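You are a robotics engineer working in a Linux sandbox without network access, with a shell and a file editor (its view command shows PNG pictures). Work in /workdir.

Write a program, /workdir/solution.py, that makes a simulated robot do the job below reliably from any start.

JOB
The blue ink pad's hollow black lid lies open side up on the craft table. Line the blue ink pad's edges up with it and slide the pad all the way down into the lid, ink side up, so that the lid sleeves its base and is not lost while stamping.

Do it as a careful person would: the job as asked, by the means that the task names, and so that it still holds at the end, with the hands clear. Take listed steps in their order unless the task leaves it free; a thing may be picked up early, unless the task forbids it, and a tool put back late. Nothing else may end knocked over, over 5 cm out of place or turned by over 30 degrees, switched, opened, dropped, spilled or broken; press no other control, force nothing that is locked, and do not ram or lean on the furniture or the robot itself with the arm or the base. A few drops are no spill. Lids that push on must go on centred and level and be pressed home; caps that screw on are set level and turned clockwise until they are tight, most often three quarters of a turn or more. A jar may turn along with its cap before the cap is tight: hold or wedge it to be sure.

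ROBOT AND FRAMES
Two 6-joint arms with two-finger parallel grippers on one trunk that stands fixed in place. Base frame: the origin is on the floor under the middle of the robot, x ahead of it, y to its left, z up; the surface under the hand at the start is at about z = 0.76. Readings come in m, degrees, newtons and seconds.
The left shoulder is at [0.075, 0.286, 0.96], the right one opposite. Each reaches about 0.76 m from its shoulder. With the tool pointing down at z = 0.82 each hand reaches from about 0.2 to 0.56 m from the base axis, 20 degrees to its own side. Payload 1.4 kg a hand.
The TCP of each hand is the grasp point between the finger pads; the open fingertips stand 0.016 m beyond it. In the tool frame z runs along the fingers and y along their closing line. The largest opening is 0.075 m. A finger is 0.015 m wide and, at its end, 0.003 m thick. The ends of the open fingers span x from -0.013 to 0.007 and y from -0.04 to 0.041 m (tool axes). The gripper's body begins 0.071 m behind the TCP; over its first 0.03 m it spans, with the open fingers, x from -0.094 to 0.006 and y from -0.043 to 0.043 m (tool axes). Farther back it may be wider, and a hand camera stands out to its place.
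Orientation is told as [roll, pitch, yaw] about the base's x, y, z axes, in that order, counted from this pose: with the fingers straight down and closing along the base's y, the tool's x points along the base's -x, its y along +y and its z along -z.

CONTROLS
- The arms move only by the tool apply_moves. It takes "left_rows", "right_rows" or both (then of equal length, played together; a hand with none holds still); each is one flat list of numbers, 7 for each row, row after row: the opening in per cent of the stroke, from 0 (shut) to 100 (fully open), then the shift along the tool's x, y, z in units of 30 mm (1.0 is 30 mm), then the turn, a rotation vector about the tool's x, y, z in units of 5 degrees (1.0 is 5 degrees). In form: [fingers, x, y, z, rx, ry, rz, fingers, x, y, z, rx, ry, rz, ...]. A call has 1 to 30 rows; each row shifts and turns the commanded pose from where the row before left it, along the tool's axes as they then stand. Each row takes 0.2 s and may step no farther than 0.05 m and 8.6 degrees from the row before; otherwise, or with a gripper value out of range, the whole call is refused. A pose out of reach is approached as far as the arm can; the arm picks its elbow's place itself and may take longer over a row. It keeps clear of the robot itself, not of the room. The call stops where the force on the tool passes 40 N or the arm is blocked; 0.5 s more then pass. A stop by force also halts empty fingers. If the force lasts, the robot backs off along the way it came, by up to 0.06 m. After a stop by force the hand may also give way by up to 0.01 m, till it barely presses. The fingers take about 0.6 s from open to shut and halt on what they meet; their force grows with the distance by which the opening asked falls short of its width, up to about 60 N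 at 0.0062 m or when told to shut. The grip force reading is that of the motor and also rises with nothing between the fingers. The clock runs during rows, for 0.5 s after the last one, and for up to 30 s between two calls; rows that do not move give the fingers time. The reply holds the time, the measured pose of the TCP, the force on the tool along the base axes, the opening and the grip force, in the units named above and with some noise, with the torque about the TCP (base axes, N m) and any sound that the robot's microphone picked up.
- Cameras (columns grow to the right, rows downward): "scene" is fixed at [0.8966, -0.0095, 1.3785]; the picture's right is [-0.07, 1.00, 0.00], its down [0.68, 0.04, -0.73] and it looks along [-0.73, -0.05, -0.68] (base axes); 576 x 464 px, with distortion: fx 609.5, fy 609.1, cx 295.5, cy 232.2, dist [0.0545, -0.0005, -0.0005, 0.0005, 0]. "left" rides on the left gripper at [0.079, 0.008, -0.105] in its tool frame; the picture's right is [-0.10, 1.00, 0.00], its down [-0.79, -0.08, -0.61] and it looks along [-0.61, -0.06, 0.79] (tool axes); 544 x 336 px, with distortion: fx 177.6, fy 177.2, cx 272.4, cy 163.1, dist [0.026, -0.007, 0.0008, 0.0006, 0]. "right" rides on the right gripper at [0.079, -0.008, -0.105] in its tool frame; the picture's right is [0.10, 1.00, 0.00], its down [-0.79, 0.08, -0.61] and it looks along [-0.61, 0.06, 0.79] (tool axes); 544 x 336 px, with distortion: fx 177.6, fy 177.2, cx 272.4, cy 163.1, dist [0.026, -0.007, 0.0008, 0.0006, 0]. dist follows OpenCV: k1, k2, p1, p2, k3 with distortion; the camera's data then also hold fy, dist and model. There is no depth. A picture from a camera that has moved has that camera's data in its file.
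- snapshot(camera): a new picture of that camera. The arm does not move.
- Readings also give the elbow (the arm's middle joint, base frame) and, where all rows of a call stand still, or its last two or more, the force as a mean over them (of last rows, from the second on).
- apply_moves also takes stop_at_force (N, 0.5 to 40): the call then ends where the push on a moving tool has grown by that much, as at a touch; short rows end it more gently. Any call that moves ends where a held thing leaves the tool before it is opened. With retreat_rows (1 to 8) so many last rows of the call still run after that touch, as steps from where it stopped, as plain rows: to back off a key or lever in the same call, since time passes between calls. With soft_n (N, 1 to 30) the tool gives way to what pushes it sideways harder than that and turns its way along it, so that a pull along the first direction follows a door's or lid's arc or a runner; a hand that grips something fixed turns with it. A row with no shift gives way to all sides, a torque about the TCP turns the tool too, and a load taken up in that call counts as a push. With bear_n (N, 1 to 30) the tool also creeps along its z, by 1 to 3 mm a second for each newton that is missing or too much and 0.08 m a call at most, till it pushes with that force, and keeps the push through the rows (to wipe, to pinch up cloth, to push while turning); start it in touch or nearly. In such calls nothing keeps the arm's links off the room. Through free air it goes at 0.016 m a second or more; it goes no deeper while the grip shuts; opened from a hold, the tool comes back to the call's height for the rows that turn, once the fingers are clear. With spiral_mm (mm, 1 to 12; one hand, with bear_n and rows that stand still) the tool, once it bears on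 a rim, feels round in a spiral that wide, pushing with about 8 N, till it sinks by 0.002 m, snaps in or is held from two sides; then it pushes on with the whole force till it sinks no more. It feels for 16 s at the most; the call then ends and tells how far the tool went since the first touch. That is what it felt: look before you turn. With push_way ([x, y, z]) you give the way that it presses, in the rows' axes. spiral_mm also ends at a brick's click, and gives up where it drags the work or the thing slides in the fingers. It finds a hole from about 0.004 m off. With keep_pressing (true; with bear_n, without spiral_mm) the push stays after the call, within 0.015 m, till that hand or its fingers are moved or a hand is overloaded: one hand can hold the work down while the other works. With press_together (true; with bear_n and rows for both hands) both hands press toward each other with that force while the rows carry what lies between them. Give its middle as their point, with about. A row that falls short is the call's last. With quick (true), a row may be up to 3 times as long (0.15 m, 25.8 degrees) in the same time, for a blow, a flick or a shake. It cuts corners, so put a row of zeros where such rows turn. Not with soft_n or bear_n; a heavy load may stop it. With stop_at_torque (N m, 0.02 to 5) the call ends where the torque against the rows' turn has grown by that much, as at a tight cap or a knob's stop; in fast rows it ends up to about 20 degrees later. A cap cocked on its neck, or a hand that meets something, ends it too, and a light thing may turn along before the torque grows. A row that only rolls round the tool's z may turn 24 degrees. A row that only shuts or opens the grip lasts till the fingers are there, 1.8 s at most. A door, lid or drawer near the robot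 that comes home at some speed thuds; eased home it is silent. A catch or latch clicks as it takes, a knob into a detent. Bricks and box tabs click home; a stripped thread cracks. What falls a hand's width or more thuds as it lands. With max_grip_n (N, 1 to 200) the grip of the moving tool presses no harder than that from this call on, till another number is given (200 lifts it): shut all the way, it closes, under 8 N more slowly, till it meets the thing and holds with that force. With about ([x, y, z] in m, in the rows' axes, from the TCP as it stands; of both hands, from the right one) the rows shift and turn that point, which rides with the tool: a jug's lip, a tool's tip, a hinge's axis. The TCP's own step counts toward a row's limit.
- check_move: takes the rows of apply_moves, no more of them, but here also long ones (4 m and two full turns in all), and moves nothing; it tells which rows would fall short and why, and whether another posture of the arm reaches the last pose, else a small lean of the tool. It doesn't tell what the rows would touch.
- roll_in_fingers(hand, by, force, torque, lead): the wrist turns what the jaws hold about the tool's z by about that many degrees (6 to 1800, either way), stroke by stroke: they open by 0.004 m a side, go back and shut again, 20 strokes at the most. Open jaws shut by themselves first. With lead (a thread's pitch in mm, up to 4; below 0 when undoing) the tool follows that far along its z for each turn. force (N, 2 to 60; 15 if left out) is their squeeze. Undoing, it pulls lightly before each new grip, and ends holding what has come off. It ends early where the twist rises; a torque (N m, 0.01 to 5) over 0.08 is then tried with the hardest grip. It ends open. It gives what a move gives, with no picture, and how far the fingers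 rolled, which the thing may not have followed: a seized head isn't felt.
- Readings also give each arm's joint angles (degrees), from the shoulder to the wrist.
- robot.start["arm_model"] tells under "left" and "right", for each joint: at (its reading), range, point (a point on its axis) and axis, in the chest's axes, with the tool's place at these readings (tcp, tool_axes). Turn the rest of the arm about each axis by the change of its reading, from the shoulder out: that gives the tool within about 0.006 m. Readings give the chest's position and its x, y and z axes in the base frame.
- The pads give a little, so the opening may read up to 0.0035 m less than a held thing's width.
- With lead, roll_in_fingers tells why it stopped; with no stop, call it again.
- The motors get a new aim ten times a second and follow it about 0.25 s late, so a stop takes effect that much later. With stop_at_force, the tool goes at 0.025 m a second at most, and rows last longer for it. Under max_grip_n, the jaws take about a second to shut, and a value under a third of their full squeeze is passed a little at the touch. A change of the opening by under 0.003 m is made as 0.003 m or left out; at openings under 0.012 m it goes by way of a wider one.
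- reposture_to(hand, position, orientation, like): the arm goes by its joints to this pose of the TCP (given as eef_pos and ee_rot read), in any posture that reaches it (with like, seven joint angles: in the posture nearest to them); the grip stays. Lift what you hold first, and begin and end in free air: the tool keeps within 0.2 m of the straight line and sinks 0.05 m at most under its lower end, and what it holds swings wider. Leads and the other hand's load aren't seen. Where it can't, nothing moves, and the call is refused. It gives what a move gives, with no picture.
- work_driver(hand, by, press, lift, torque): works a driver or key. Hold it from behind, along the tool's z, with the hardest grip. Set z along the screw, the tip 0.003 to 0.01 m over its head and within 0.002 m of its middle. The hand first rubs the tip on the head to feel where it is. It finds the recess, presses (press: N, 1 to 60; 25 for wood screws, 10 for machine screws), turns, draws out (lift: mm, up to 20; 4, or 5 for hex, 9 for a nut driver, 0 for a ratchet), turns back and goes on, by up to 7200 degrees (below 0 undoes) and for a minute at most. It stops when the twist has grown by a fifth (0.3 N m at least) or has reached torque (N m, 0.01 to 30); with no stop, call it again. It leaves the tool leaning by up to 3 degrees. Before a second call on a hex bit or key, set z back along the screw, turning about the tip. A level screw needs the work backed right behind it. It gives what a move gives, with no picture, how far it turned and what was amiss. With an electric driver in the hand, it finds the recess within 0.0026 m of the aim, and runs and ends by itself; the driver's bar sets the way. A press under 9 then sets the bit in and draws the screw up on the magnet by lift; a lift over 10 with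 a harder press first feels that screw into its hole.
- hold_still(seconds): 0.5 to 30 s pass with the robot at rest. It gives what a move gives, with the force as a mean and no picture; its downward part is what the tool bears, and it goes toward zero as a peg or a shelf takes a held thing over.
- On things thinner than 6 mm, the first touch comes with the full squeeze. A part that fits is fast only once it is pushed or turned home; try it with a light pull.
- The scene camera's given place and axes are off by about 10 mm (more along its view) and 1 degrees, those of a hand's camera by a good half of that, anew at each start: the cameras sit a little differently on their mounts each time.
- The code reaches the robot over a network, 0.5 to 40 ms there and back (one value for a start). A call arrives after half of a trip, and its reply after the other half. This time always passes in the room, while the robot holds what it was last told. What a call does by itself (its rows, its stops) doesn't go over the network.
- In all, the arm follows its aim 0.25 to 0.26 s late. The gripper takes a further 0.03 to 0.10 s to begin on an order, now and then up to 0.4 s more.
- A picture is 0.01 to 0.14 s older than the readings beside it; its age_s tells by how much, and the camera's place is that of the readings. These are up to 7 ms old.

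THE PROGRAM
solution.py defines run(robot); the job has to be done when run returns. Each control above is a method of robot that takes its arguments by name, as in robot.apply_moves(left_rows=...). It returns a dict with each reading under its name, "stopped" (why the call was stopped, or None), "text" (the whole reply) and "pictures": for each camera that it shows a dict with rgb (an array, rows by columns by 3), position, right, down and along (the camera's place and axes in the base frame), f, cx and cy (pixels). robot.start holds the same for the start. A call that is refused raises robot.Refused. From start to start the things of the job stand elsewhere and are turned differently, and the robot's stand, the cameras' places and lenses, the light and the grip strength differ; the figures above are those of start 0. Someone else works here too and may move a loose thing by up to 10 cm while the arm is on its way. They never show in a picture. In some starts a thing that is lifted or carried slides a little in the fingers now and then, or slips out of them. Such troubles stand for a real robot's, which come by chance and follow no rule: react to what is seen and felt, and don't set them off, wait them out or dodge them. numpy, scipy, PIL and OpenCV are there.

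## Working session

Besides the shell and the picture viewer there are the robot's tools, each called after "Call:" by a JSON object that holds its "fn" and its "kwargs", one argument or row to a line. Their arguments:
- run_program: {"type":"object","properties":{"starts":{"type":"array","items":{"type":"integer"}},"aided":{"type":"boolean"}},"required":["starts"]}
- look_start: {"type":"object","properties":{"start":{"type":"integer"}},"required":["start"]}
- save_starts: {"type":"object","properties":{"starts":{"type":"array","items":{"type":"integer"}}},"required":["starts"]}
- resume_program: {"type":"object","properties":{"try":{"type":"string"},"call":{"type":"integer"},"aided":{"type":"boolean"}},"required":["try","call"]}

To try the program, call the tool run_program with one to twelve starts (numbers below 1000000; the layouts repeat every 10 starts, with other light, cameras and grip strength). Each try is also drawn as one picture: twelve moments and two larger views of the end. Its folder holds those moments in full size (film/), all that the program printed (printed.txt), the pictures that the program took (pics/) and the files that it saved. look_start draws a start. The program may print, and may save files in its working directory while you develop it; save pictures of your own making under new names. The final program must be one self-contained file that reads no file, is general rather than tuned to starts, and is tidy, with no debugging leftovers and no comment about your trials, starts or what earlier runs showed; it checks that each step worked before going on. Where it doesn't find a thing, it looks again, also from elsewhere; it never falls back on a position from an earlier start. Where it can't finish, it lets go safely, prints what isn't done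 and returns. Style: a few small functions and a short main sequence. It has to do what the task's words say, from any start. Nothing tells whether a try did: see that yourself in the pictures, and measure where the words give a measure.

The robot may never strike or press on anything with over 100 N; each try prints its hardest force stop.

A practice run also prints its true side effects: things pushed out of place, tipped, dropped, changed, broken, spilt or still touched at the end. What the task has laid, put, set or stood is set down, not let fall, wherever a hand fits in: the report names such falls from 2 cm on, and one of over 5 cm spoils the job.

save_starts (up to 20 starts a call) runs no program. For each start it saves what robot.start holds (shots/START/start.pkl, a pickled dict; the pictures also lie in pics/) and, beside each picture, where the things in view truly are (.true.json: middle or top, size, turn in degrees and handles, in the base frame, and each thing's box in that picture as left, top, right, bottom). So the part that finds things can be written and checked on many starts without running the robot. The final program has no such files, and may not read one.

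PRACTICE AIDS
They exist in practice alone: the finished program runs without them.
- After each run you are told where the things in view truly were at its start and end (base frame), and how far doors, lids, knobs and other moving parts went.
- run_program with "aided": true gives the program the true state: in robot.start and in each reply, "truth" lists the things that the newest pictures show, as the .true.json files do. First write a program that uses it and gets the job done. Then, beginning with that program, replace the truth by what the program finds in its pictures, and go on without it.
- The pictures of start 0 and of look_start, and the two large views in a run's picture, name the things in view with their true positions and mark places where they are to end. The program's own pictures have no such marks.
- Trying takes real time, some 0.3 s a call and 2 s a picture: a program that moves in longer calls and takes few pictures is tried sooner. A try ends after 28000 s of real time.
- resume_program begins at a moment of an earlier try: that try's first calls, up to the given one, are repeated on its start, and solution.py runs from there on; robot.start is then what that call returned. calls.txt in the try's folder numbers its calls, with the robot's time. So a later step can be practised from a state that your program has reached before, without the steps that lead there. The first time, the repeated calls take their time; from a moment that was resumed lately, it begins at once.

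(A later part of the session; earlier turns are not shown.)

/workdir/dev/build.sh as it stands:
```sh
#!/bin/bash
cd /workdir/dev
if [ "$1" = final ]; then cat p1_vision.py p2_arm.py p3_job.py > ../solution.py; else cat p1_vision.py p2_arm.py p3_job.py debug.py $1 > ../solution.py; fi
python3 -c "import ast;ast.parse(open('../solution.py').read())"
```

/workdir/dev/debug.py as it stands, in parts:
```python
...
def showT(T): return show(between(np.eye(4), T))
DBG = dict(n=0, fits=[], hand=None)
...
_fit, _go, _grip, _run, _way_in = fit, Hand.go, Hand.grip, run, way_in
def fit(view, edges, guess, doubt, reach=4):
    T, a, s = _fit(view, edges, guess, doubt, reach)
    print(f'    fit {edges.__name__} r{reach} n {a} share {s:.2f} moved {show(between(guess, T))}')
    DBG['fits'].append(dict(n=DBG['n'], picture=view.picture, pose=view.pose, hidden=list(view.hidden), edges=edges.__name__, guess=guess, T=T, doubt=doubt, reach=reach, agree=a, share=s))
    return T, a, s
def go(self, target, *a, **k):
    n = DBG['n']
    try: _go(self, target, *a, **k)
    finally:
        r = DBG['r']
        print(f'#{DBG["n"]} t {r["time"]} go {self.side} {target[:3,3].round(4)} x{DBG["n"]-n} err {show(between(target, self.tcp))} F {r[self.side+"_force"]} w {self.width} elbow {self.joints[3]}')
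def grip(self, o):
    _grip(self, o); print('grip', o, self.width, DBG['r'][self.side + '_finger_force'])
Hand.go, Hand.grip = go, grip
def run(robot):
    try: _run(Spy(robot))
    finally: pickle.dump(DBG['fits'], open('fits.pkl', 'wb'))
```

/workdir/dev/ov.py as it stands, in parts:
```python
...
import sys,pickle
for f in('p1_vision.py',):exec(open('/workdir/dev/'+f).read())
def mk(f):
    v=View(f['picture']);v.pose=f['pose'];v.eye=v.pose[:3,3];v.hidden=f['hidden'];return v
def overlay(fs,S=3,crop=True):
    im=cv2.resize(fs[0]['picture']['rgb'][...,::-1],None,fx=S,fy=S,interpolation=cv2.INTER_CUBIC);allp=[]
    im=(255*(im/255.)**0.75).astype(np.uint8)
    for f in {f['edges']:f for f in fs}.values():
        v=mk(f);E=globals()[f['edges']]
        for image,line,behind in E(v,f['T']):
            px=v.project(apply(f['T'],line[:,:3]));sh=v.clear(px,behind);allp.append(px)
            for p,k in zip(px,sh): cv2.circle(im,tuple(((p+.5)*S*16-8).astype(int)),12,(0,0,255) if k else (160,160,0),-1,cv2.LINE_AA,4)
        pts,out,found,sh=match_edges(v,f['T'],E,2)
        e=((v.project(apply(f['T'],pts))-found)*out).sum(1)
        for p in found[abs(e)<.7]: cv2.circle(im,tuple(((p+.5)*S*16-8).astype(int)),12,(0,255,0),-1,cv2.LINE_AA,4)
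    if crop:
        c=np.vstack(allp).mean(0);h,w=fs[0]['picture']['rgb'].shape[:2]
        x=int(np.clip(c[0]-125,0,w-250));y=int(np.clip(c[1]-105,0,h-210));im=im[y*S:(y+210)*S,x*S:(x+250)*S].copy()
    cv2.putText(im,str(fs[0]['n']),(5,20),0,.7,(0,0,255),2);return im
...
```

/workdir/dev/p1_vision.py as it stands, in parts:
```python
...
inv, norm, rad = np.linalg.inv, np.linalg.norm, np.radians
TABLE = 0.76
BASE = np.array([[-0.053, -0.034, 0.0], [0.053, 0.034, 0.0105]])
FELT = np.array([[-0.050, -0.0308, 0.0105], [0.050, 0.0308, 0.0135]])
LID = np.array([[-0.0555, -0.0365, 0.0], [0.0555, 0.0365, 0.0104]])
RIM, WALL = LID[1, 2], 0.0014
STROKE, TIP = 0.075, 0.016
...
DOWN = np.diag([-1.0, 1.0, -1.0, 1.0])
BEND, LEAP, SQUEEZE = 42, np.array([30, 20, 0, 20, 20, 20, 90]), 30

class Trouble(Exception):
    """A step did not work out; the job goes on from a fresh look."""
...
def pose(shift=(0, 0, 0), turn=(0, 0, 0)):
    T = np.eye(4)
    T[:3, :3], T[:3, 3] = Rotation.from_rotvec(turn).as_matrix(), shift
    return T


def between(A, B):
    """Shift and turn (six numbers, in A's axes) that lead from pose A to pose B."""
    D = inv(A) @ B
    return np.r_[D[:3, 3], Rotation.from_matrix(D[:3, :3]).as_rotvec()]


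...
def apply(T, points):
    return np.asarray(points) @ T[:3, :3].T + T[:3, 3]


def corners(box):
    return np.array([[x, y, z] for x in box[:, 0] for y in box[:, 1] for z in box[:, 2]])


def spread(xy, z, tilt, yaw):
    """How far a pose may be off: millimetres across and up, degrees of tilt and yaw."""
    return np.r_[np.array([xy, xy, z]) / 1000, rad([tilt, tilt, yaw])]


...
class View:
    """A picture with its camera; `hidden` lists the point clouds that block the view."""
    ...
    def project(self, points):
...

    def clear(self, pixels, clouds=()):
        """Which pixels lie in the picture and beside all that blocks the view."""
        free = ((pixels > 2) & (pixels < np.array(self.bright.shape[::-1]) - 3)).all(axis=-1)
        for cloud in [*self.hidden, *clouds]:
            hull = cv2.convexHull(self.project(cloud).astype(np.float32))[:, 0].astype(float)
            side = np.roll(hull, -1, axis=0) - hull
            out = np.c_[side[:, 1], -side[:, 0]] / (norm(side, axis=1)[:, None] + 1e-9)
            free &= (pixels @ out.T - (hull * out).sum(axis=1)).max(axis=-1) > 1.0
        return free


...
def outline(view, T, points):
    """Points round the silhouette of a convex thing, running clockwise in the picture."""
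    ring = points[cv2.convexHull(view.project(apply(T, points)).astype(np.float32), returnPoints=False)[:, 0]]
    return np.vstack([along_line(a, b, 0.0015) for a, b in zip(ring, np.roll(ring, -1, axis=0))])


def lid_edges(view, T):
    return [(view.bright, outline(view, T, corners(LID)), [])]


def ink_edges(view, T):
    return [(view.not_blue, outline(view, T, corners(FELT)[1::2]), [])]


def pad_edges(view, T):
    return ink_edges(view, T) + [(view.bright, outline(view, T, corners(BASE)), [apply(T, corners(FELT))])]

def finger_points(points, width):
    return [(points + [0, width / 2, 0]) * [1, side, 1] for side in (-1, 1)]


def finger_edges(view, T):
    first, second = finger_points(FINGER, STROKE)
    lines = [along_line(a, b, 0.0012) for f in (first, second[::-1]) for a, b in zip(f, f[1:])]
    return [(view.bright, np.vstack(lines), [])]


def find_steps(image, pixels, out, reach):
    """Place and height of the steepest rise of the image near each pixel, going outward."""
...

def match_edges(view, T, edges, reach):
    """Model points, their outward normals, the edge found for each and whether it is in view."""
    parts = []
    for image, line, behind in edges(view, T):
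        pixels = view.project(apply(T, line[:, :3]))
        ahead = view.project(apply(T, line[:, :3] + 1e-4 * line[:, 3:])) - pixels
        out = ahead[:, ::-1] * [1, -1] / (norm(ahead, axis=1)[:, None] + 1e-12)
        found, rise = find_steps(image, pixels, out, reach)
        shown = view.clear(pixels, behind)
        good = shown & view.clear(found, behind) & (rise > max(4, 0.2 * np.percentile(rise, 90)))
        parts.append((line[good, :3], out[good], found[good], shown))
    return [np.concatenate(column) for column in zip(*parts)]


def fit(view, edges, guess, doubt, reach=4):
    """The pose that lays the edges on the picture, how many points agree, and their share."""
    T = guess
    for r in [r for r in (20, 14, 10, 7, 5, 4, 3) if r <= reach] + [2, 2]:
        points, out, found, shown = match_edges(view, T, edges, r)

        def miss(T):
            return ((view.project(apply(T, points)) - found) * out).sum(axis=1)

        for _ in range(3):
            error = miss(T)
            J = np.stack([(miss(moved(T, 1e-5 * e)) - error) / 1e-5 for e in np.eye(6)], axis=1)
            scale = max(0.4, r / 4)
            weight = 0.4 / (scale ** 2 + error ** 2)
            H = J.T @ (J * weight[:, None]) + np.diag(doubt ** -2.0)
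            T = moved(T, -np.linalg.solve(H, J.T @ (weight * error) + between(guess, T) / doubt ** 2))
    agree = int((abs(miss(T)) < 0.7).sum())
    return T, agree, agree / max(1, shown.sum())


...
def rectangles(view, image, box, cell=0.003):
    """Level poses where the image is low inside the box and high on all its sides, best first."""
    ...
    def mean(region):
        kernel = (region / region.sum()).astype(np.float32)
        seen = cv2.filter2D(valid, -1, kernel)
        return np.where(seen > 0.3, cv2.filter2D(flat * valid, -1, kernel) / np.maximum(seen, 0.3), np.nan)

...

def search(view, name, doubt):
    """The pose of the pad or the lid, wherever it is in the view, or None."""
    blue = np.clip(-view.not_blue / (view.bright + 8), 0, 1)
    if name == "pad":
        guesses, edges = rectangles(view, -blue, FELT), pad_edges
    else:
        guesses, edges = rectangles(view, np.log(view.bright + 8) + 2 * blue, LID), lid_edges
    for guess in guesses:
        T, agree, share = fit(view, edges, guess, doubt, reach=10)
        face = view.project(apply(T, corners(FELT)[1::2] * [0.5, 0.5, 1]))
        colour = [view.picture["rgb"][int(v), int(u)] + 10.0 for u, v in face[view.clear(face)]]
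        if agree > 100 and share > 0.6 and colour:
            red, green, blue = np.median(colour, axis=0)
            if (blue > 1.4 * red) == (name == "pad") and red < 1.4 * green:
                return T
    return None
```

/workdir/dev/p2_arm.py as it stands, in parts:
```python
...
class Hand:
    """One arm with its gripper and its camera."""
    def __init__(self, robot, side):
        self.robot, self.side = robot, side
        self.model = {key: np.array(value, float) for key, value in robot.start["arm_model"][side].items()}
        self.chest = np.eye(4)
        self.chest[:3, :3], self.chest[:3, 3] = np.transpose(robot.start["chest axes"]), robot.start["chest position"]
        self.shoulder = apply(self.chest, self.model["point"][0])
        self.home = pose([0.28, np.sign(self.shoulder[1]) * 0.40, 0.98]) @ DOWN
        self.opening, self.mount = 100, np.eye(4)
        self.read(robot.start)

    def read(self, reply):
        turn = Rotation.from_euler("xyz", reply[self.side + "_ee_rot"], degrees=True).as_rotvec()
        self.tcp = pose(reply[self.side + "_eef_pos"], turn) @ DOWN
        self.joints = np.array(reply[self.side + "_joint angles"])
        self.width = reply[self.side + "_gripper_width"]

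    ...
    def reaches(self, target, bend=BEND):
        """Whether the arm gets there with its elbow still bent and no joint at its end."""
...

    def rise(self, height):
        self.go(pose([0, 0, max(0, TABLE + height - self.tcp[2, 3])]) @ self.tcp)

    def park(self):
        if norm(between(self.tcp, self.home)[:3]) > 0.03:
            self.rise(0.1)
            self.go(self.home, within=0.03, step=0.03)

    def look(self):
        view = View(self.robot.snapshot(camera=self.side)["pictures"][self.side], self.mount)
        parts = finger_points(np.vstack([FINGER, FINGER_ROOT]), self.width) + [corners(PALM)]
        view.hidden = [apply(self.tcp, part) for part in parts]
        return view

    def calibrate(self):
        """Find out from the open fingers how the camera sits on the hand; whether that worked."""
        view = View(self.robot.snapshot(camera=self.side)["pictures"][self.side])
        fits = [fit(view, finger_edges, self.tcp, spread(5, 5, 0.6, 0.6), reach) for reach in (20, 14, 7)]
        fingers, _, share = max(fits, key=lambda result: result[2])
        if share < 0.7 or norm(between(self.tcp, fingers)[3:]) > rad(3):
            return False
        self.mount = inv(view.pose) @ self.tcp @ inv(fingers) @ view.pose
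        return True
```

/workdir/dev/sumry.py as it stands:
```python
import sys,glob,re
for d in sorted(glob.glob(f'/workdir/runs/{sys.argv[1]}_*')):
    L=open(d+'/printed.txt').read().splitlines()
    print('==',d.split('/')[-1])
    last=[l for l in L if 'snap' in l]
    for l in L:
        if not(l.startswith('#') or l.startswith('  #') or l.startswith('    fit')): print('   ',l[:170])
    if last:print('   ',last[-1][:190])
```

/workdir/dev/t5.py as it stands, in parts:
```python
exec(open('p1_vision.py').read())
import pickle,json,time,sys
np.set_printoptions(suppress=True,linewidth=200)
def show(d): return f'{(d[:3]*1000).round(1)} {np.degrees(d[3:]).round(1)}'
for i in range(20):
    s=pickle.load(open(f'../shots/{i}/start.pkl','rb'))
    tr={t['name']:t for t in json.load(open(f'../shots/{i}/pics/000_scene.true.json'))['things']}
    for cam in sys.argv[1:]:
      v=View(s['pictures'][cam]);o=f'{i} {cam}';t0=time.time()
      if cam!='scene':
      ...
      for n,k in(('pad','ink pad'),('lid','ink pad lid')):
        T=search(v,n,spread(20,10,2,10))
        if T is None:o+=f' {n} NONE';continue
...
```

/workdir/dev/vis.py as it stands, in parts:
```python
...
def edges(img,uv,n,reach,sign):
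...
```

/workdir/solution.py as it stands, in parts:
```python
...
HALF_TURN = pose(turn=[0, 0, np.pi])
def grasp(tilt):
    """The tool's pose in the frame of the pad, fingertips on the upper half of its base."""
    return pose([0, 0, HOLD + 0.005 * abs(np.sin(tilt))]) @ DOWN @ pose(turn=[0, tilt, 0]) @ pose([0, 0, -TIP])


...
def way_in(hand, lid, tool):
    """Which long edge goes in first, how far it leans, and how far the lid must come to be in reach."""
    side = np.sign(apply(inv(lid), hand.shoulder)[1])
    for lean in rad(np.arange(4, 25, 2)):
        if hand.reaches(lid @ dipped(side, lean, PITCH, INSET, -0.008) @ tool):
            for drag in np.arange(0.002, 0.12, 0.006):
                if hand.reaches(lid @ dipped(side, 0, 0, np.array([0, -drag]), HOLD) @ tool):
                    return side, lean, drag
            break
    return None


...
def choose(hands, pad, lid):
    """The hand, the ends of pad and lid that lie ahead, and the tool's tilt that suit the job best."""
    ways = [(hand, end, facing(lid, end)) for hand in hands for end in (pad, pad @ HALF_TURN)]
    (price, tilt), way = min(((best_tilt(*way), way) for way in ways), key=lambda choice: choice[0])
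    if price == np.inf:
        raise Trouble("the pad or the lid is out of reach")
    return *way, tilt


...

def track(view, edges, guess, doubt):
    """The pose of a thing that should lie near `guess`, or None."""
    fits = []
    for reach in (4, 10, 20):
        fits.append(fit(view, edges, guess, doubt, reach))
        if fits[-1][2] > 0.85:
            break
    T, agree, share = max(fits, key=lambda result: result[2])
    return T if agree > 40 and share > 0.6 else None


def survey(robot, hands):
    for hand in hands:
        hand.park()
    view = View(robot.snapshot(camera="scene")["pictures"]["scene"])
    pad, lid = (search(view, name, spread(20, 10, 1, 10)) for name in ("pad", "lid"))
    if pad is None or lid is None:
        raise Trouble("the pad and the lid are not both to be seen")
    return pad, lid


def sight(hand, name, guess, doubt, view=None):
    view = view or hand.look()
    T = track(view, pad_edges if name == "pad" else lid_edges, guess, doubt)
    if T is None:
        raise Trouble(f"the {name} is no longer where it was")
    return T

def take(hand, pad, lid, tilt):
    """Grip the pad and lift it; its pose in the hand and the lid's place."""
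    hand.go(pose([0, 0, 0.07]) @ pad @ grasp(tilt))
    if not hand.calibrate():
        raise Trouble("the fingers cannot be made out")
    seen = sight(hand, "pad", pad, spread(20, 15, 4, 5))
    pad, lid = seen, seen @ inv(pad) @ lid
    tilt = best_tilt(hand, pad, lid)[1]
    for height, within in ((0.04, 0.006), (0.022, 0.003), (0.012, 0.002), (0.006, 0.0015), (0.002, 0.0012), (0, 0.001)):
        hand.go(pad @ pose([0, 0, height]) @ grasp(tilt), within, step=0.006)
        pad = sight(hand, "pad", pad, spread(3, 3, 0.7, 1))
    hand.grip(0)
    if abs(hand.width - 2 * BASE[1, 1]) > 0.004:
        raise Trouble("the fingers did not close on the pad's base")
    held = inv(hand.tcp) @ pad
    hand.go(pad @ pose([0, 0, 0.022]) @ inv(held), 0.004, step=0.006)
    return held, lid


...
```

View /workdir/v.png

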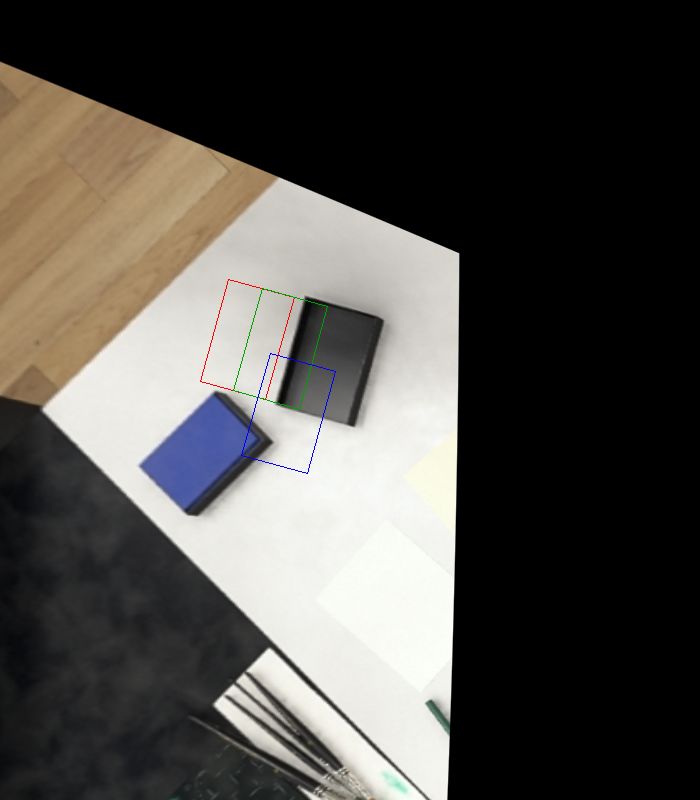

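```bash
cd /workdir && python3 - <<'E'
import sys,glob;sys.argv=['x']
exec(open('dev/ov.py').read().split("if __name__")[0])
np.set_printoptions(suppress=True,linewidth=220)
def show(d): return f'{(d[:3]*1000).round(1)} {np.degrees(d[3:]).round(1)}'
for d in sorted(glob.glob('runs/00[56]*')):
    F=pickle.load(open(d+'/fits.pkl','rb'));print(d);D=[]
    for f in F:
        if f['edges']=='pad_edges' and f['share']>.8 and f['picture']['f']<300:
            v=mk(f);A=fit(v,pad_edges,f['T'],spread(20,20,5,5))[0];B,a,s=fit(v,ink_edges,f['T'],spread(20,20,5,5))
            print('  ',f['n'],show(between(A,B)),a,round(s,2),'| vs tracked',show(between(f['T'],A)))
E
```

```text
runs/005_start20
   8 [ 0.3 -0.  -0.2] [ 0.1 -0.1  0. ] 214 1.0 | vs tracked [ 0.  0. -0.] [ 0. -0.  0.]
   11 [ 0.2 -0.1 -0. ] [-0.1 -0.1 -0. ] 214 1.0 | vs tracked [ 0. -0.  0.] [-0. -0. -0.]
   13 [ 0.1 -0.1 -0. ] [-0.  -0.1 -0. ] 214 1.0 | vs tracked [ 0.  0. -0.] [0. 0. 0.]
   15 [ 0.2 -0.1 -0.1] [-0.  -0.1 -0. ] 214 1.0 | vs tracked [ 0.  0. -0.] [ 0. -0. -0.]
   23 [ 0.2 -0.1 -0.1] [-0.1 -0.1 -0.1] 214 1.0 | vs tracked [-0. -0.  0.] [-0. -0. -0.]
   27 [ 0.1 -0.1 -0. ] [-0.1 -0.1 -0.1] 214 1.0 | vs tracked [-0.  0. -0.] [0. 0. 0.]
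   36 [ 0.2 -0.1 -0.1] [-0.1 -0.1 -0.1] 211 0.99 | vs tracked [ 0.  0. -0.] [0. 0. 0.]
runs/005_start26
   8 [-0.2  0.   0.3] [ 0.1  0.4 -0. ] 214 1.0 | vs tracked [ 0. -0. -0.] [-0.1 -0.  -0. ]
   10 [-0.1 -0.   0.1] [-0.3  0.1 -0.1] 212 0.99 | vs tracked [ 0. -0. -0.] [-0.1 -0.  -0. ]
   12 [0.1 0.1 0. ] [ 0.1 -0.1  0. ] 214 1.0 | vs tracked [-0.  0.  0.] [ 0.4 -0.   0. ]
   14 [0.1 0.  0. ] [ 0.  -0.1  0. ] 211 0.99 | vs tracked [-0.  0.  0.] [0. 0. 0.]
   18 [0.1 0.1 0. ] [ 0.2 -0.1  0. ] 197 0.92 | vs tracked [-0.  0.  0.] [0.1 0.  0. ]
   21 [0.1 0.  0. ] [ 0.1 -0.1  0. ] 183 0.86 | vs tracked [ 0. -0. -0.] [-0.1 -0.  -0. ]
   23 [0.1 0.  0. ] [-0.  -0.1 -0. ] 182 0.85 | vs tracked [ 0. -0. -0.] [-0.  0. -0.]
runs/006_start20
   8 [ 0.2 -0.1 -0.1] [-0.2 -0.1 -0.1] 214 1.0 | vs tracked [ 0.  0. -0.] [ 0. -0.  0.]
   11 [ 0.2 -0.1 -0.1] [-0.1 -0.1 -0.1] 214 1.0 | vs tracked [ 0.  0. -0.] [ 0. -0.  0.]
   13 [ 0.2 -0.  -0.1] [-0.  -0.1 -0. ] 214 1.0 | vs tracked [ 0.  0. -0.] [ 0. -0.  0.]
   15 [ 0.2 -0.1 -0.1] [-0.  -0.1 -0.1] 214 1.0 | vs tracked [0. 0. 0.] [ 0. -0.  0.]
   20 [ 0.2 -0.1 -0.1] [-0.  -0.1 -0.1] 214 1.0 | vs tracked [-0. -0.  0.] [-0.  0. -0.]
   23 [ 0.2 -0.1 -0.1] [-0.1 -0.1 -0.1] 214 1.0 | vs tracked [-0. -0.  0.] [-0. -0. -0.]
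   29 [ 0.2 -0.1 -0.1] [-0.  -0.1 -0.1] 214 1.0 | vs tracked [-0.  0. -0.] [0. 0. 0.]
runs/006_start21
   8 [ 0.  -0.1  0.1] [-0.2  0.  -0. ] 214 1.0 | vs tracked [-0. -0.  0.] [-0.  0. -0.]
   11 [ 0. -0.  0.] [-0.1 -0.  -0. ] 214 1.0 | vs tracked [0. 0. 0.] [ 0. -0.  0.]
   13 [-0.1 -0.   0. ] [-0.1  0.  -0. ] 214 1.0 | vs tracked [-0. -0.  0.] [0. 0. 0.]
   15 [-0.1 -0.   0. ] [ 0.1  0.  -0. ] 214 1.0 | vs tracked [-0. -0. -0.] [ 0. -0.  0.]
   17 [-0.1 -0.   0. ] [ 0.1  0.  -0. ] 199 0.93 | vs tracked [-0. -0.  0.] [ 0.  0. -0.]
   21 [-0. -0. -0.] [0.1 0.  0. ] 194 0.93 | vs tracked [0. 0. 0.] [-0. -0.  0.]
   23 [-0.1 -0.  -0. ] [ 0.2  0.  -0. ] 194 0.91 | vs tracked [0. 0. 0.] [ 0. -0.  0.]
runs/006_start23
   8 [-0.3 -0.   0.3] [-0.   0.5 -0. ] 214 1.0 | vs tracked [ 0.  0. -0.] [ 0. -0. -0.]
runs/006_start29
   8 [-0.1  0.2  0.3] [ 0.8  0.3 -0. ] 214 1.0 | vs tracked [-0.   0.   0.1] [0.2 0.  0. ]
   11 [ 0.2 -0.  -0.2] [-0.1 -0.2  0.1] 214 1.0 | vs tracked [ 0. -0. -0.] [-0. -0.  0.]
   14 [0.  0.  0.1] [0.  0.1 0. ] 214 1.0 | vs tracked [ 0. -0. -0.] [-0.2 -0.  -0. ]
   17 [0.  0.  0.1] [-0.1  0.1 -0. ] 213 1.0 | vs tracked [ 0. -0. -0.] [-0.1 -0.  -0. ]
   20 [ 0.1 -0.  -0. ] [-0.  -0.1  0.1] 202 0.94 | vs tracked [-0.  0.  0.] [ 0. -0.  0.]
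   22 [ 0.1 -0.  -0. ] [-0.1 -0.1  0. ] 181 0.85 | vs tracked [ 0. -0. -0.] [-0.1 -0.  -0. ]
   26 [ 0.1 -0.   0. ] [-0.1  0.  -0. ] 180 0.84 | vs tracked [-0.  0.  0.] [0.1 0.  0. ]
```

```bash
cd /workdir/dev && python3 - <<'E'
s=open('p1_vision.py').read()
a=s.index('def lid_edges');b=s.index('def finger_points')
s=s[:a]+'''def lid_edges(view, T):
    return view.bright, outline(view, T, corners(LID))


def pad_edges(view, T):
    return view.not_blue, outline(view, T, corners(FELT)[1::2])


'''+s[b:]
s=s.replace("return [(view.bright, np.vstack(lines), [])]","return view.bright, np.vstack(lines)")
a=s.index('def match_edges');b=s.index('def fit(')
s=s[:a]+'''def match_edges(view, T, edges, reach):
    """Model points, their outward normals, the edge found for each, and how many are in view."""
    image, line = edges(view, T)
    pixels = view.project(apply(T, line[:, :3]))
    ahead = view.project(apply(T, line[:, :3] + 1e-4 * line[:, 3:])) - pixels
    out = ahead[:, ::-1] * [1, -1] / (norm(ahead, axis=1)[:, None] + 1e-12)
    found, rise = find_steps(image, pixels, out, reach)
    shown = view.clear(pixels)
    good = shown & view.clear(found) & (rise > max(4, 0.2 * np.percentile(rise, 90)))
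    return line[good, :3], out[good], found[good], shown.sum()


'''+s[b:]
s=s.replace("max(1, shown.sum())","max(1, shown)")
s=s.replace("def clear(self, pixels, clouds=()):","def clear(self, pixels):").replace("for cloud in [*self.hidden, *clouds]:","for cloud in self.hidden:")
a=s.index('def search(')
s=s[:a]+'''def track(view, edges, guess, doubt):
    """The pose of a thing that should lie near `guess`, or None."""
    fits = []
    for reach in (4, 10, 20):
        fits.append(fit(view, edges, guess, doubt, reach))
        if fits[-1][2] > 0.85:
            break
    T, agree, share = max(fits, key=lambda result: result[2])
    return T if agree > 40 and share > 0.6 else None


def search(view, edges):
    """The pose of the pad or the lid, wherever it is in the view, or None."""
    blue = np.clip(-view.not_blue / (view.bright + 8), 0, 1)
    inked = edges is pad_edges
    guesses = rectangles(view, -blue, FELT) if inked else rectangles(view, np.log(view.bright + 8) + 2 * blue, LID)
    best, most = None, 140
    for guess in guesses:
        T, agree, share = fit(view, edges, guess, spread(20, 10, 2, 10), reach=14)
        face = view.project(apply(T, corners(FELT)[1::2] * [0.5, 0.5, 1]))
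        colour = [view.picture["rgb"][int(v), int(u)] + 10.0 for u, v in face[view.clear(face)]]
        if agree > most and share > 0.65 and colour:
            red, green, blue = np.median(colour, axis=0)
            if (blue > 1.4 * red) == inked and red < 1.4 * green:
                best, most = T, agree
    return best
'''
s=s.replace('''def spread(xy''','''def level(T):
    """The same place and heading, lying flat on the table."""
    return pose([*T[:2, 3], TABLE], [0, 0, np.arctan2(T[1, 0], T[0, 0])])


def facing(T, like):
    """The same pose of the pad or the lid, with that end ahead which points the way `like` does."""
    return T if T[:3, 0] @ like[:3, 0] > 0 else T @ HALF_TURN


def spread(xy''')
s=s.replace("BEND, LEAP","HALF_TURN = np.diag([-1.0, -1.0, 1.0, 1.0])\nBEND, LEAP")
s=s.replace('''    def clear(self, pixels):''','''    def hide_pad(self, pad):
        self.hidden.append(apply(pad, np.vstack([corners(BASE), corners(FELT)])))

    def clear(self, pixels):''')
open('p1_vision.py','w').write(s)

s=open('p2_arm.py').read()
s=s.replace("self.opening, self.mount = 100, np.eye(4)","self.opening, self.mount, self.mount_share = 100, np.eye(4), 0")
a=s.index('    def calibrate')
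s=s[:a]+'''    def calibrate(self):
        """Find out from the open fingers how the camera sits on the hand, keeping the clearest result."""
        view = View(self.robot.snapshot(camera=self.side)["pictures"][self.side])
        for reach in (20, 14, 7):
            fingers, _, share = fit(view, finger_edges, self.tcp, spread(5, 5, 0.6, 0.6), reach)
            if share > max(0.65, self.mount_share) and norm(between(self.tcp, fingers)[3:]) < rad(3):
                self.mount, self.mount_share = inv(view.pose) @ self.tcp @ inv(fingers) @ view.pose, share
'''
s=s.replace('''    def rise(self, height):
        self.go(pose([0, 0, max(0, TABLE + height - self.tcp[2, 3])]) @ self.tcp)
''','''    def rise(self, height):
        if self.tcp[2, 3] < TABLE + height - 0.01:
            self.go(pose([0, 0, TABLE + height - self.tcp[2, 3]]) @ self.tcp)
''')
open('p2_arm.py','w').write(s)
E
cat > p3_job.py <<'E'


# ---------------------------------------------------------------- planning

HOLD, DIP, INSET, PITCH = 0.005, 0.0035, 0.0035, rad(3)


def grasp(tilt, shift=0.0, height=HOLD):
    """The tool's pose in the frame of the pad, fingertips on the upper half of its base."""
    tips = pose([shift, 0, height + 0.005 * abs(np.sin(tilt))])
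    return tips @ DOWN @ pose(turn=[0, tilt, 0]) @ pose([0, 0, -TIP])


def dipped(side, lean, pitch, gaps, depth):
    """The pad's pose in the frame of the lid, its low corner `gaps` from the walls and `depth` under the rim."""
    spot = (LID[1, :2] - WALL - gaps) * [-1, side]
    return pose([*spot, RIM - depth], [-side * lean, -pitch, 0]) @ pose(BASE[1] * [1, -side, 0])


def way_in(hand, lid, tool):
    """Which long edge goes in first, how far it leans, and how far the lid must come to be in reach."""
    side = np.sign(apply(inv(lid), hand.shoulder)[1])
    for lean in rad(np.arange(5, 26, 2)):
        if hand.reaches(lid @ dipped(side, lean, PITCH, INSET, -0.008) @ tool):
            for drag in np.arange(0, 0.12, 0.006):
                if hand.reaches(lid @ dipped(side, 0, 0, np.array([0, -drag]), HOLD) @ tool):
                    return side, lean, drag
            break
    return None


def best_tilt(hand, pad, lid):
    """The least cost of doing the job with this hand, and the tilt of the tool that gives it."""
    def cost(tilt):
        way = hand.reaches(pad @ grasp(tilt)) and way_in(hand, lid, grasp(tilt))
        return way[2] + 0.04 * abs(tilt) if way else np.inf

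    return min((cost(tilt), tilt) for tilt in rad(np.arange(-30, 31, 10)))


def finger_room(pad, lid):
    """Where along the pad, and how high, the open fingers can stand clear of the lid; or None."""
    x, y = np.meshgrid([-0.009, 0, 0.009], [-0.042, -0.038, -0.034, 0.034, 0.038, 0.042])
    for height in HOLD + np.array([0, 0.001, 0.002]):
        for shift in (0, 0.012, -0.012, 0.024, -0.024, 0.036, -0.036):
            tips = apply(inv(lid) @ pad, np.c_[x.ravel() + shift, y.ravel(), np.full(x.size, height)])
            if not ((abs(tips[:, :2]) < LID[1, :2]).all(axis=1) & (tips[:, 2] < RIM + 0.001)).any():
                return shift, height
    return None


def overlap(pad, lid):
    """Whether the pad covers a part of the lid or nearly touches it."""
    return all((abs(apply(inv(B), A[:3, 3])[:2]) < LID[1, :2] + abs((inv(B) @ A)[:2, :2]) @ LID[1, :2] + 0.01).all()
               for A, B in ((pad, lid), (lid, pad)))


def inside(pad, lid, height):
    """Whether the pad lies level between the lid's walls, its underside below `height`."""
    under = apply(inv(lid) @ pad, corners(BASE)[::2])
    return (abs(under[:, :2]) < LID[1, :2] + 0.0005).all() and under[:, 2].mean() < height and np.ptp(under[:, 2]) < 0.005


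# ---------------------------------------------------------------- the job

class Job:
    """What is known of the pad and the lid, and the steps that bring them together."""

    def __init__(self, robot):
        self.robot = robot
        self.hands = [Hand(robot, side) for side in ("left", "right")]
        self.hand = self.pad = self.lid = self.held = self.spot = None
        self.tilt = self.side = self.lean = self.pitch = 0

    def views(self):
        """Pictures of the table, from ever more places."""
        if self.hand:
            yield self.hand.look()
        for hand in self.hands:
            hand.park()
        yield View(self.robot.snapshot(camera="scene")["pictures"]["scene"])
        for x, y in ((0.40, 0.05), (0.33, 0.16), (0.46, 0.16)):
            for hand in self.hands:
                try:
                    hand.go(pose([x, y * np.sign(hand.shoulder[1]), TABLE + 0.17]) @ DOWN)
                    yield hand.look()
                finally:
                    hand.park()

    def find(self):
        """Rough places of the pad and the lid."""
        pad = lid = None
        for view in self.views():
            pad = search(view, pad_edges) if pad is None else pad
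            lid = search(view, lid_edges) if lid is None else lid
            if pad is not None and lid is None and self.lid is not None and overlap(pad, self.lid):
                lid = self.lid
            if pad is not None and lid is not None:
                break
        if pad is None:
            raise Trouble("the pad is nowhere to be seen")
        self.pad, self.lid = level(pad), level(pad if lid is None else lid)

    def choose(self):
        """The hand, the end of the pad that lies ahead and the tilt that suit the job best."""
        ways = [(hand, end, facing(self.lid, end)) for hand in self.hands for end in (self.pad, self.pad @ HALF_TURN)]
        (cost, tilt), way = min(((best_tilt(*way), way) for way in ways), key=lambda choice: choice[0])
        if cost == np.inf:
            raise Trouble("the pad or the lid is out of reach")
        (self.hand, self.pad, self.lid), self.tilt = way, tilt
        for hand in self.hands:
            if hand is not self.hand or hand.tcp[:3, 0] @ self.pad[:3, 0] > 0:
                hand.park()

    def inspect(self):
        """Measure the pad, and the lid if it is under it, from close above."""
        hand = self.hand
        for place, height in ((self.pad, 0.06), (self.pad, 0.04), (self.spot, 0.04), (self.pad, 0.10)):
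            if hand.mount_share < 0.8 and place is not None:
                hand.go(pose([0, 0, height]) @ facing(place, self.pad) @ grasp(self.tilt))
                hand.calibrate()
        if not hand.mount_share:
            raise Trouble("the fingers cannot be made out")
        hand.go(pose([0, 0, 0.06]) @ self.pad @ grasp(self.tilt))
        view = hand.look()
        pad = track(view, pad_edges, self.pad, spread(20, 15, 5, 5))
        if pad is None:
            raise Trouble("the pad is not where it was")
        view.hide_pad(pad)
        lid = pad @ inv(self.pad) @ self.lid
        if overlap(self.pad, self.lid):
            lid = track(view, lid_edges, self.lid, spread(15, 10, 4, 5))
        self.pad, self.lid = pad, lid
        if lid is None:
            raise Trouble("the lid is not where it was")

    def take(self):
        """Grip the pad by its base and lift it just over the height of the rim."""
        hand, room = self.hand, finger_room(self.pad, self.lid)
        if room is None:
            raise Trouble("the lid is in the way of the fingers")
        tool = grasp(best_tilt(hand, self.pad, self.lid)[1], *room)
        for height, within in ((0.035, 0.005), (0.02, 0.003), (0.011, 0.002), (0.005, 0.0015), (0.0015, 0.0015), (0, 0.0012)):
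            hand.go(self.pad @ pose([0, 0, height]) @ tool, within, step=0.006)
            pad = track(hand.look(), pad_edges, self.pad, spread(3, 3, 0.7, 1))
            if pad is None:
                raise Trouble("the pad is not where it was")
            self.pad = pad
        if not overlap(self.pad, self.lid):
            self.spot = self.pad
        hand.grip(0)
        if abs(hand.width - 2 * BASE[1, 1]) > 0.003:
            raise Trouble("the fingers did not close on the pad's base")
        self.held = inv(hand.tcp) @ self.pad
        hand.go(pose([0, 0, 0.02]) @ hand.tcp, 0.003, step=0.006)

    def carry(self, gaps, depth, within):
        place = dipped(self.side, self.lean, self.pitch, np.array(gaps), depth)
        self.hand.go(self.lid @ place @ inv(self.held), within, step=0.006)

    def watch(self, doubt):
        """Measure the pad in the hand and the lid anew; whether the lid is still where it was."""
        view, tcp = self.hand.look(), self.hand.tcp
        pad = track(view, pad_edges, tcp @ self.held, np.r_[0.003, 0.0007, 0.0015, rad([0.3, 2, 0.4])])
        if pad is None or self.hand.width < 2 * BASE[1, 1] - 0.004:
            raise Trouble("the pad slipped in the fingers")
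        self.pad, self.held = pad, inv(tcp) @ pad
        view.hide_pad(pad)
        lid = track(view, lid_edges, self.lid, doubt)
        stayed = lid is not None
        if not stayed:
            lid = search(view, lid_edges)
        if lid is None:
            raise Trouble("the lid is not to be seen")
        self.lid = facing(lid, self.lid)
        return stayed

    def plan(self):
        way = way_in(self.hand, self.lid, inv(self.held))
        if way is None:
            raise Trouble("the lid is out of reach with this grip")
        self.side, self.lean, self.pitch = *way[:2], PITCH

    def dip(self):
        """Bring the pad over the lid from the side and lower one corner into it."""
        stages = ((-0.055, -0.011, 0.003), (-0.025, -0.008, 0.002), (-0.006, -0.006, 0.002),
                  (INSET, -0.003, 0.0015), (INSET, 0.0005, 0.0015), (INSET, DIP, 0.0012))
        for _ in range(3):
            self.plan()
            self.lean = self.pitch = 0
            self.carry([INSET, -0.085], -0.012, 0.004)
            if not self.watch(spread(15, 8, 2, 4)):
                continue
            self.plan()
            for across, depth, within in stages:
                self.carry([INSET, across], depth, within)
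                if not self.watch(spread(2, 1, 0.3, 0.7)):
                    break
            else:
                return
        raise Trouble("the lid does not stay in its place")

    def corner(self):
        """The gaps between the pad's low corner and the lid's two walls there, and the corner's depth."""
        corner = apply(inv(self.lid) @ self.hand.tcp @ self.held, BASE[1] * [-1, self.side, 0])
        return LID[1, :2] - WALL - corner[:2] * [-1, self.side], RIM - corner[2]

    def draw(self, gaps, depth):
        """Draw the dipped corner along in small steps; where it passes a wall, the lid comes with it."""
        start = self.corner()[0]
        for step in np.linspace(start, gaps, 2 + int(norm(gaps - start) / 0.003))[1:]:
            self.carry(step, depth, 0.0015)
        self.lid = self.lid @ pose([*np.minimum(self.corner()[0], 0) * [1, -self.side], 0])
        if not self.watch(spread(2, 0.7, 0.25, 1)):
            raise Trouble("the lid got away from the pad")

    def line_up(self):
        """Lay the pad's edges against the lid's walls, one after the other, and bring it level between them."""
        pushes = 0
        while self.lean > 0:
            (along, across), lean = self.corner()[0], max(0, self.lean - rad(2.6))
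            pushes = pushes + 1 if max(along, across) > 0.0012 else 0
            if pushes > 5:
                raise Trouble("the edges do not line up")
            if across > 0.0012:
                gaps = [max(along, 0), -0.0015]
            elif along > 0.0012:
                gaps = [-0.002, 0]
            elif self.pitch > 0:
                gaps, self.pitch = [-0.0007, -0.0007], 0
            elif self.hand.reaches(self.lid @ dipped(self.side, lean, 0, 0, DIP) @ inv(self.held), BEND - 6):
                gaps, self.lean = [0.0007, -0.001], lean
            else:
                gaps = [0.0007, -0.006]
            self.draw(np.array(gaps), DIP)

    def sink(self):
        """Slide the pad down till the fingertips are at the rim, and let it settle."""
        room = apply(inv(self.held), [[-0.006, 0, TIP], [0.006, 0, TIP]])[:, 2].min()
        self.draw(np.clip(self.corner()[0], 0, 0.002), room)
        if not inside(self.pad, self.lid, RIM - 0.002):
            raise Trouble("the pad is not between the lid's walls")
        self.let_go()

    def let_go(self):
        self.held = None
        self.hand.grip(100)
        self.hand.rise(0.08)

    def back_off(self):
        """Put the pad back on the table if it is still held, and get the hand clear."""
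        hand = self.hand
        if self.held is not None and hand.width > 2 * BASE[1, 1] - 0.004:
            for place in (pose([0, 0, 0.02]) @ hand.tcp, *(self.spot @ pose([0, 0, z]) @ inv(self.held) for z in (0.022, 0))):
                hand.go(place, 0.003, step=0.006)
        if hand:
            self.let_go()


def run(robot):
    job = Job(robot)
    for _ in range(12):
        try:
            job.find()
            job.choose()
            job.inspect()
            if inside(job.pad, job.lid, WALL + 0.002):
                job.hand.park()
                print("The pad is seated in its lid.")
                return
            job.take()
            job.dip()
            job.line_up()
            job.sink()
        except Trouble as trouble:
            print(f"Starting over: {trouble}.")
            job.back_off()
    print("Not done: the pad is not seated in its lid.")
E
python3 - <<'E'
s=open('/workdir/dev/debug.py').read()
s=s.replace("def run(robot):\n    try","""_watch, _inside, _choose = Job.watch, inside, Job.choose
def watch(self, doubt):
    r = _watch(self, doubt); g, d = self.corner()
    print(f'  # watch {r} gaps {(g*1000).round(1)} depth {d*1000:.1f} lean {np.degrees(self.lean):.1f} pad in lid {show(between(self.lid, self.pad))} tool in pad {show(between(DOWN, inv(self.held)))}')
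    return r
def inside(pad, lid, h):
    r = _inside(pad, lid, h); print('inside', r, show(between(lid, pad)), 't', DBG['r']['time']); return r
def choose(self):
    _choose(self); print('choose', self.hand.side, showT(self.pad), showT(self.lid), np.degrees(self.tilt))
Job.watch, Job.choose = watch, choose
def run(robot):
    try""")
open('/workdir/dev/debug.py','w').write(s)
s=open('/workdir/dev/ov.py').read()
s=s.replace("for image,line,behind in E(v,f['T']):","for image,line in [E(v,f['T'])]:").replace("v.clear(px,behind)","v.clear(px)")
open('/workdir/dev/ov.py','w').write(s)
s=open('/workdir/dev/t5.py').read()
s=s.replace("T=search(v,n,spread(20,10,2,10))","T=search(v,pad_edges if n=='pad' else lid_edges)")
open('/workdir/dev/t5.py','w').write(s)
E
./build.sh; python3 t5.py scene
```

```text
0 scene pad [ 1.4 -6.4 -4.3] [-0.8 -0.1  0.7] [214.   1.] lid [-0.6 -4.4 -6. ] [-0.7  0.5  0.8] [245.   1.] 2.6
1 scene pad [ 13.6  -3.7 -19.1] [-0.8 -1.9 -0.3] [203.     0.95] lid [ 10.  -12.8 -10.3] [-1.6 -1.5 -0.4] [256.   1.] 2.5
2 scene pad [-10.7 -13.8   5.4] [ 0.2 -0.1  0.5] [214.   1.] lid [-15.6  -2.2   0.6] [-0.7  0.3  0.7] [256.   1.] 2.6
3 scene pad [7.2 9.6 8.5] [ 0.8 -0.1 -0.5] [214.   1.] lid [11.7  1.4 10.3] [-0.2 -0.2 -0.5] [256.   1.] 2.6
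4 scene pad [-20.8   0.9  13.5] [ 0.1  0.9 -0.3] [214.   1.] lid [-16.    8.5  14.2] [-0.6  1.1 -0.1] [256.   1.] 2.6
5 scene pad [ 3.2 -8.  -0.9] [-0.2  0.1  0.5] [214.   1.] lid [-1.8 -7.6 -5.1] [-0.1  0.7  0.5] [256.   1.] 2.6
6 scene pad [-4.7  7.2 -5. ] [ 1.2 -0.7 -1.2] [214.   1.] lid [ -1.6  11.1 -10.4] [ 0.1 -0.2 -0.6] [256.   1.] 2.5
7 scene pad [ 1.8 17.  -3.7] [-0.1  1.  -0.5] [214.   1.] lid [ 9.8 11.9 -5.4] [ 0.1  0.4 -0.6] [256.   1.] 2.6
8 scene pad [-12.7  -7.2   6.7] [ 0.   0.7 -0.3] [214.   1.] lid [-13.2  -1.4   6.5] [-0.1  0.9 -0.2] [256.   1.] 2.6
9 scene pad [-0.4  3.6 -5.5] [-0.  -0.1 -0.5] [212.     0.99] lid [ 0.9  0.1 -3.5] [-0.5  0.1 -0.4] [256.   1.] 2.6
10 scene pad [-6.1  6.3  5.3] [0.8 1.2 0.1] [214.   1.] lid [-1.1  7.3  2.6] [ 1.1  0.3 -0. ] [256.   1.] 2.5
11 scene pad [-13.9  -9.8   3.6] [-1.6  0.6  0.8] [214.   1.] lid [-14.4   0.7   2.6] [-1.3  1.1  0.8] [256.   1.] 2.5
12 scene pad [ -7.1   1.  -11.1] [-0.6  0.7 -0.5] [212.     0.99] lid [ -5.5   2.3 -12. ] [-0.4  1.  -0.5] [256.   1.] 2.7
13 scene pad [-10.9  -0.1   0.9] [ 0.4 -0.2  0.4] [214.   1.] lid [-8.9  8.8 -2.1] [-0.4 -0.2  0.5] [256.   1.] 2.7
14 scene pad [-1.5 -7.2  2. ] [ 0.  -0.1  0.9] [214.   1.] lid [ 0.7 -9.2 11.5] [-0.   0.4  1. ] [256.   1.] 2.7
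15 scene pad [  8.1   9.1 -12.1] [-0.9  0.6 -0.4] [214.   1.] lid [ 12.    1.  -11.7] [-0.5 -0.  -0.8] [256.   1.] 2.7
16 scene pad [15.1  0.5 -5.7] [ 1.9 -1.8  0.7] [195.     0.91] lid [13.3 -9.8  2.4] [-1.  -1.2  0.9] [256.   1.] 2.7
17 scene pad [-19.1   8.3  14.4] [1.5 0.7 0.8] [214.   1.] lid [-11.2  20.7   8.7] [1.  0.2 1. ] [256.   1.] 2.7
18 scene pad [ 3.9 -5.5  1.6] [-0.2 -1.2  0.7] [213.   1.] lid [ 2.8 -7.8  8.8] [-0.9 -0.9  0.7] [256.   1.] 2.7
19 scene pad [-4.9  1.6  1.4] [ 0.1  0.8 -0.4] [214.   1.] lid [-4.4  5.5 -5.3] [-0.1  0.9 -0.2] [256.   1.] 2.7
```

```bash
cd /workdir/dev && python3 - <<'E'
s=open('p3_job.py').read()
s=s.replace('''                try:
                    hand.go(pose([x, y * np.sign(hand.shoulder[1]), TABLE + 0.17]) @ DOWN)
                    yield hand.look()
                finally:
                    hand.park()
''','''                hand.go(pose([x, y * np.sign(hand.shoulder[1]), TABLE + 0.17]) @ DOWN)
                view = hand.look()
                hand.park()
                yield view
''')
open('p3_job.py','w').write(s)
s=open('debug.py').read()
s=s.replace("""    finally: pickle.dump(DBG['fits'], open('fits.pkl', 'wb'))""","""    finally:
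        pickle.dump(DBG['fits'], open('fits.pkl', 'wb'))
        open('log.txt', 'w').write(LOG.getvalue())""")
s=s.replace("np.set_printoptions(","""import io, builtins
LOG = io.StringIO()
def print(*a):
    line = ' '.join(map(str, a)); LOG.write(line + '\\n')
    if line.startswith(('Start', 'Not', 'The')): builtins.print(line)
np.set_printoptions(""")
open('debug.py','w').write(s)
s=open('sumry.py').read().replace('printed.txt','log.txt')
open('sumry.py','w').write(s)
E
./build.sh
```

```text
(no output)
```

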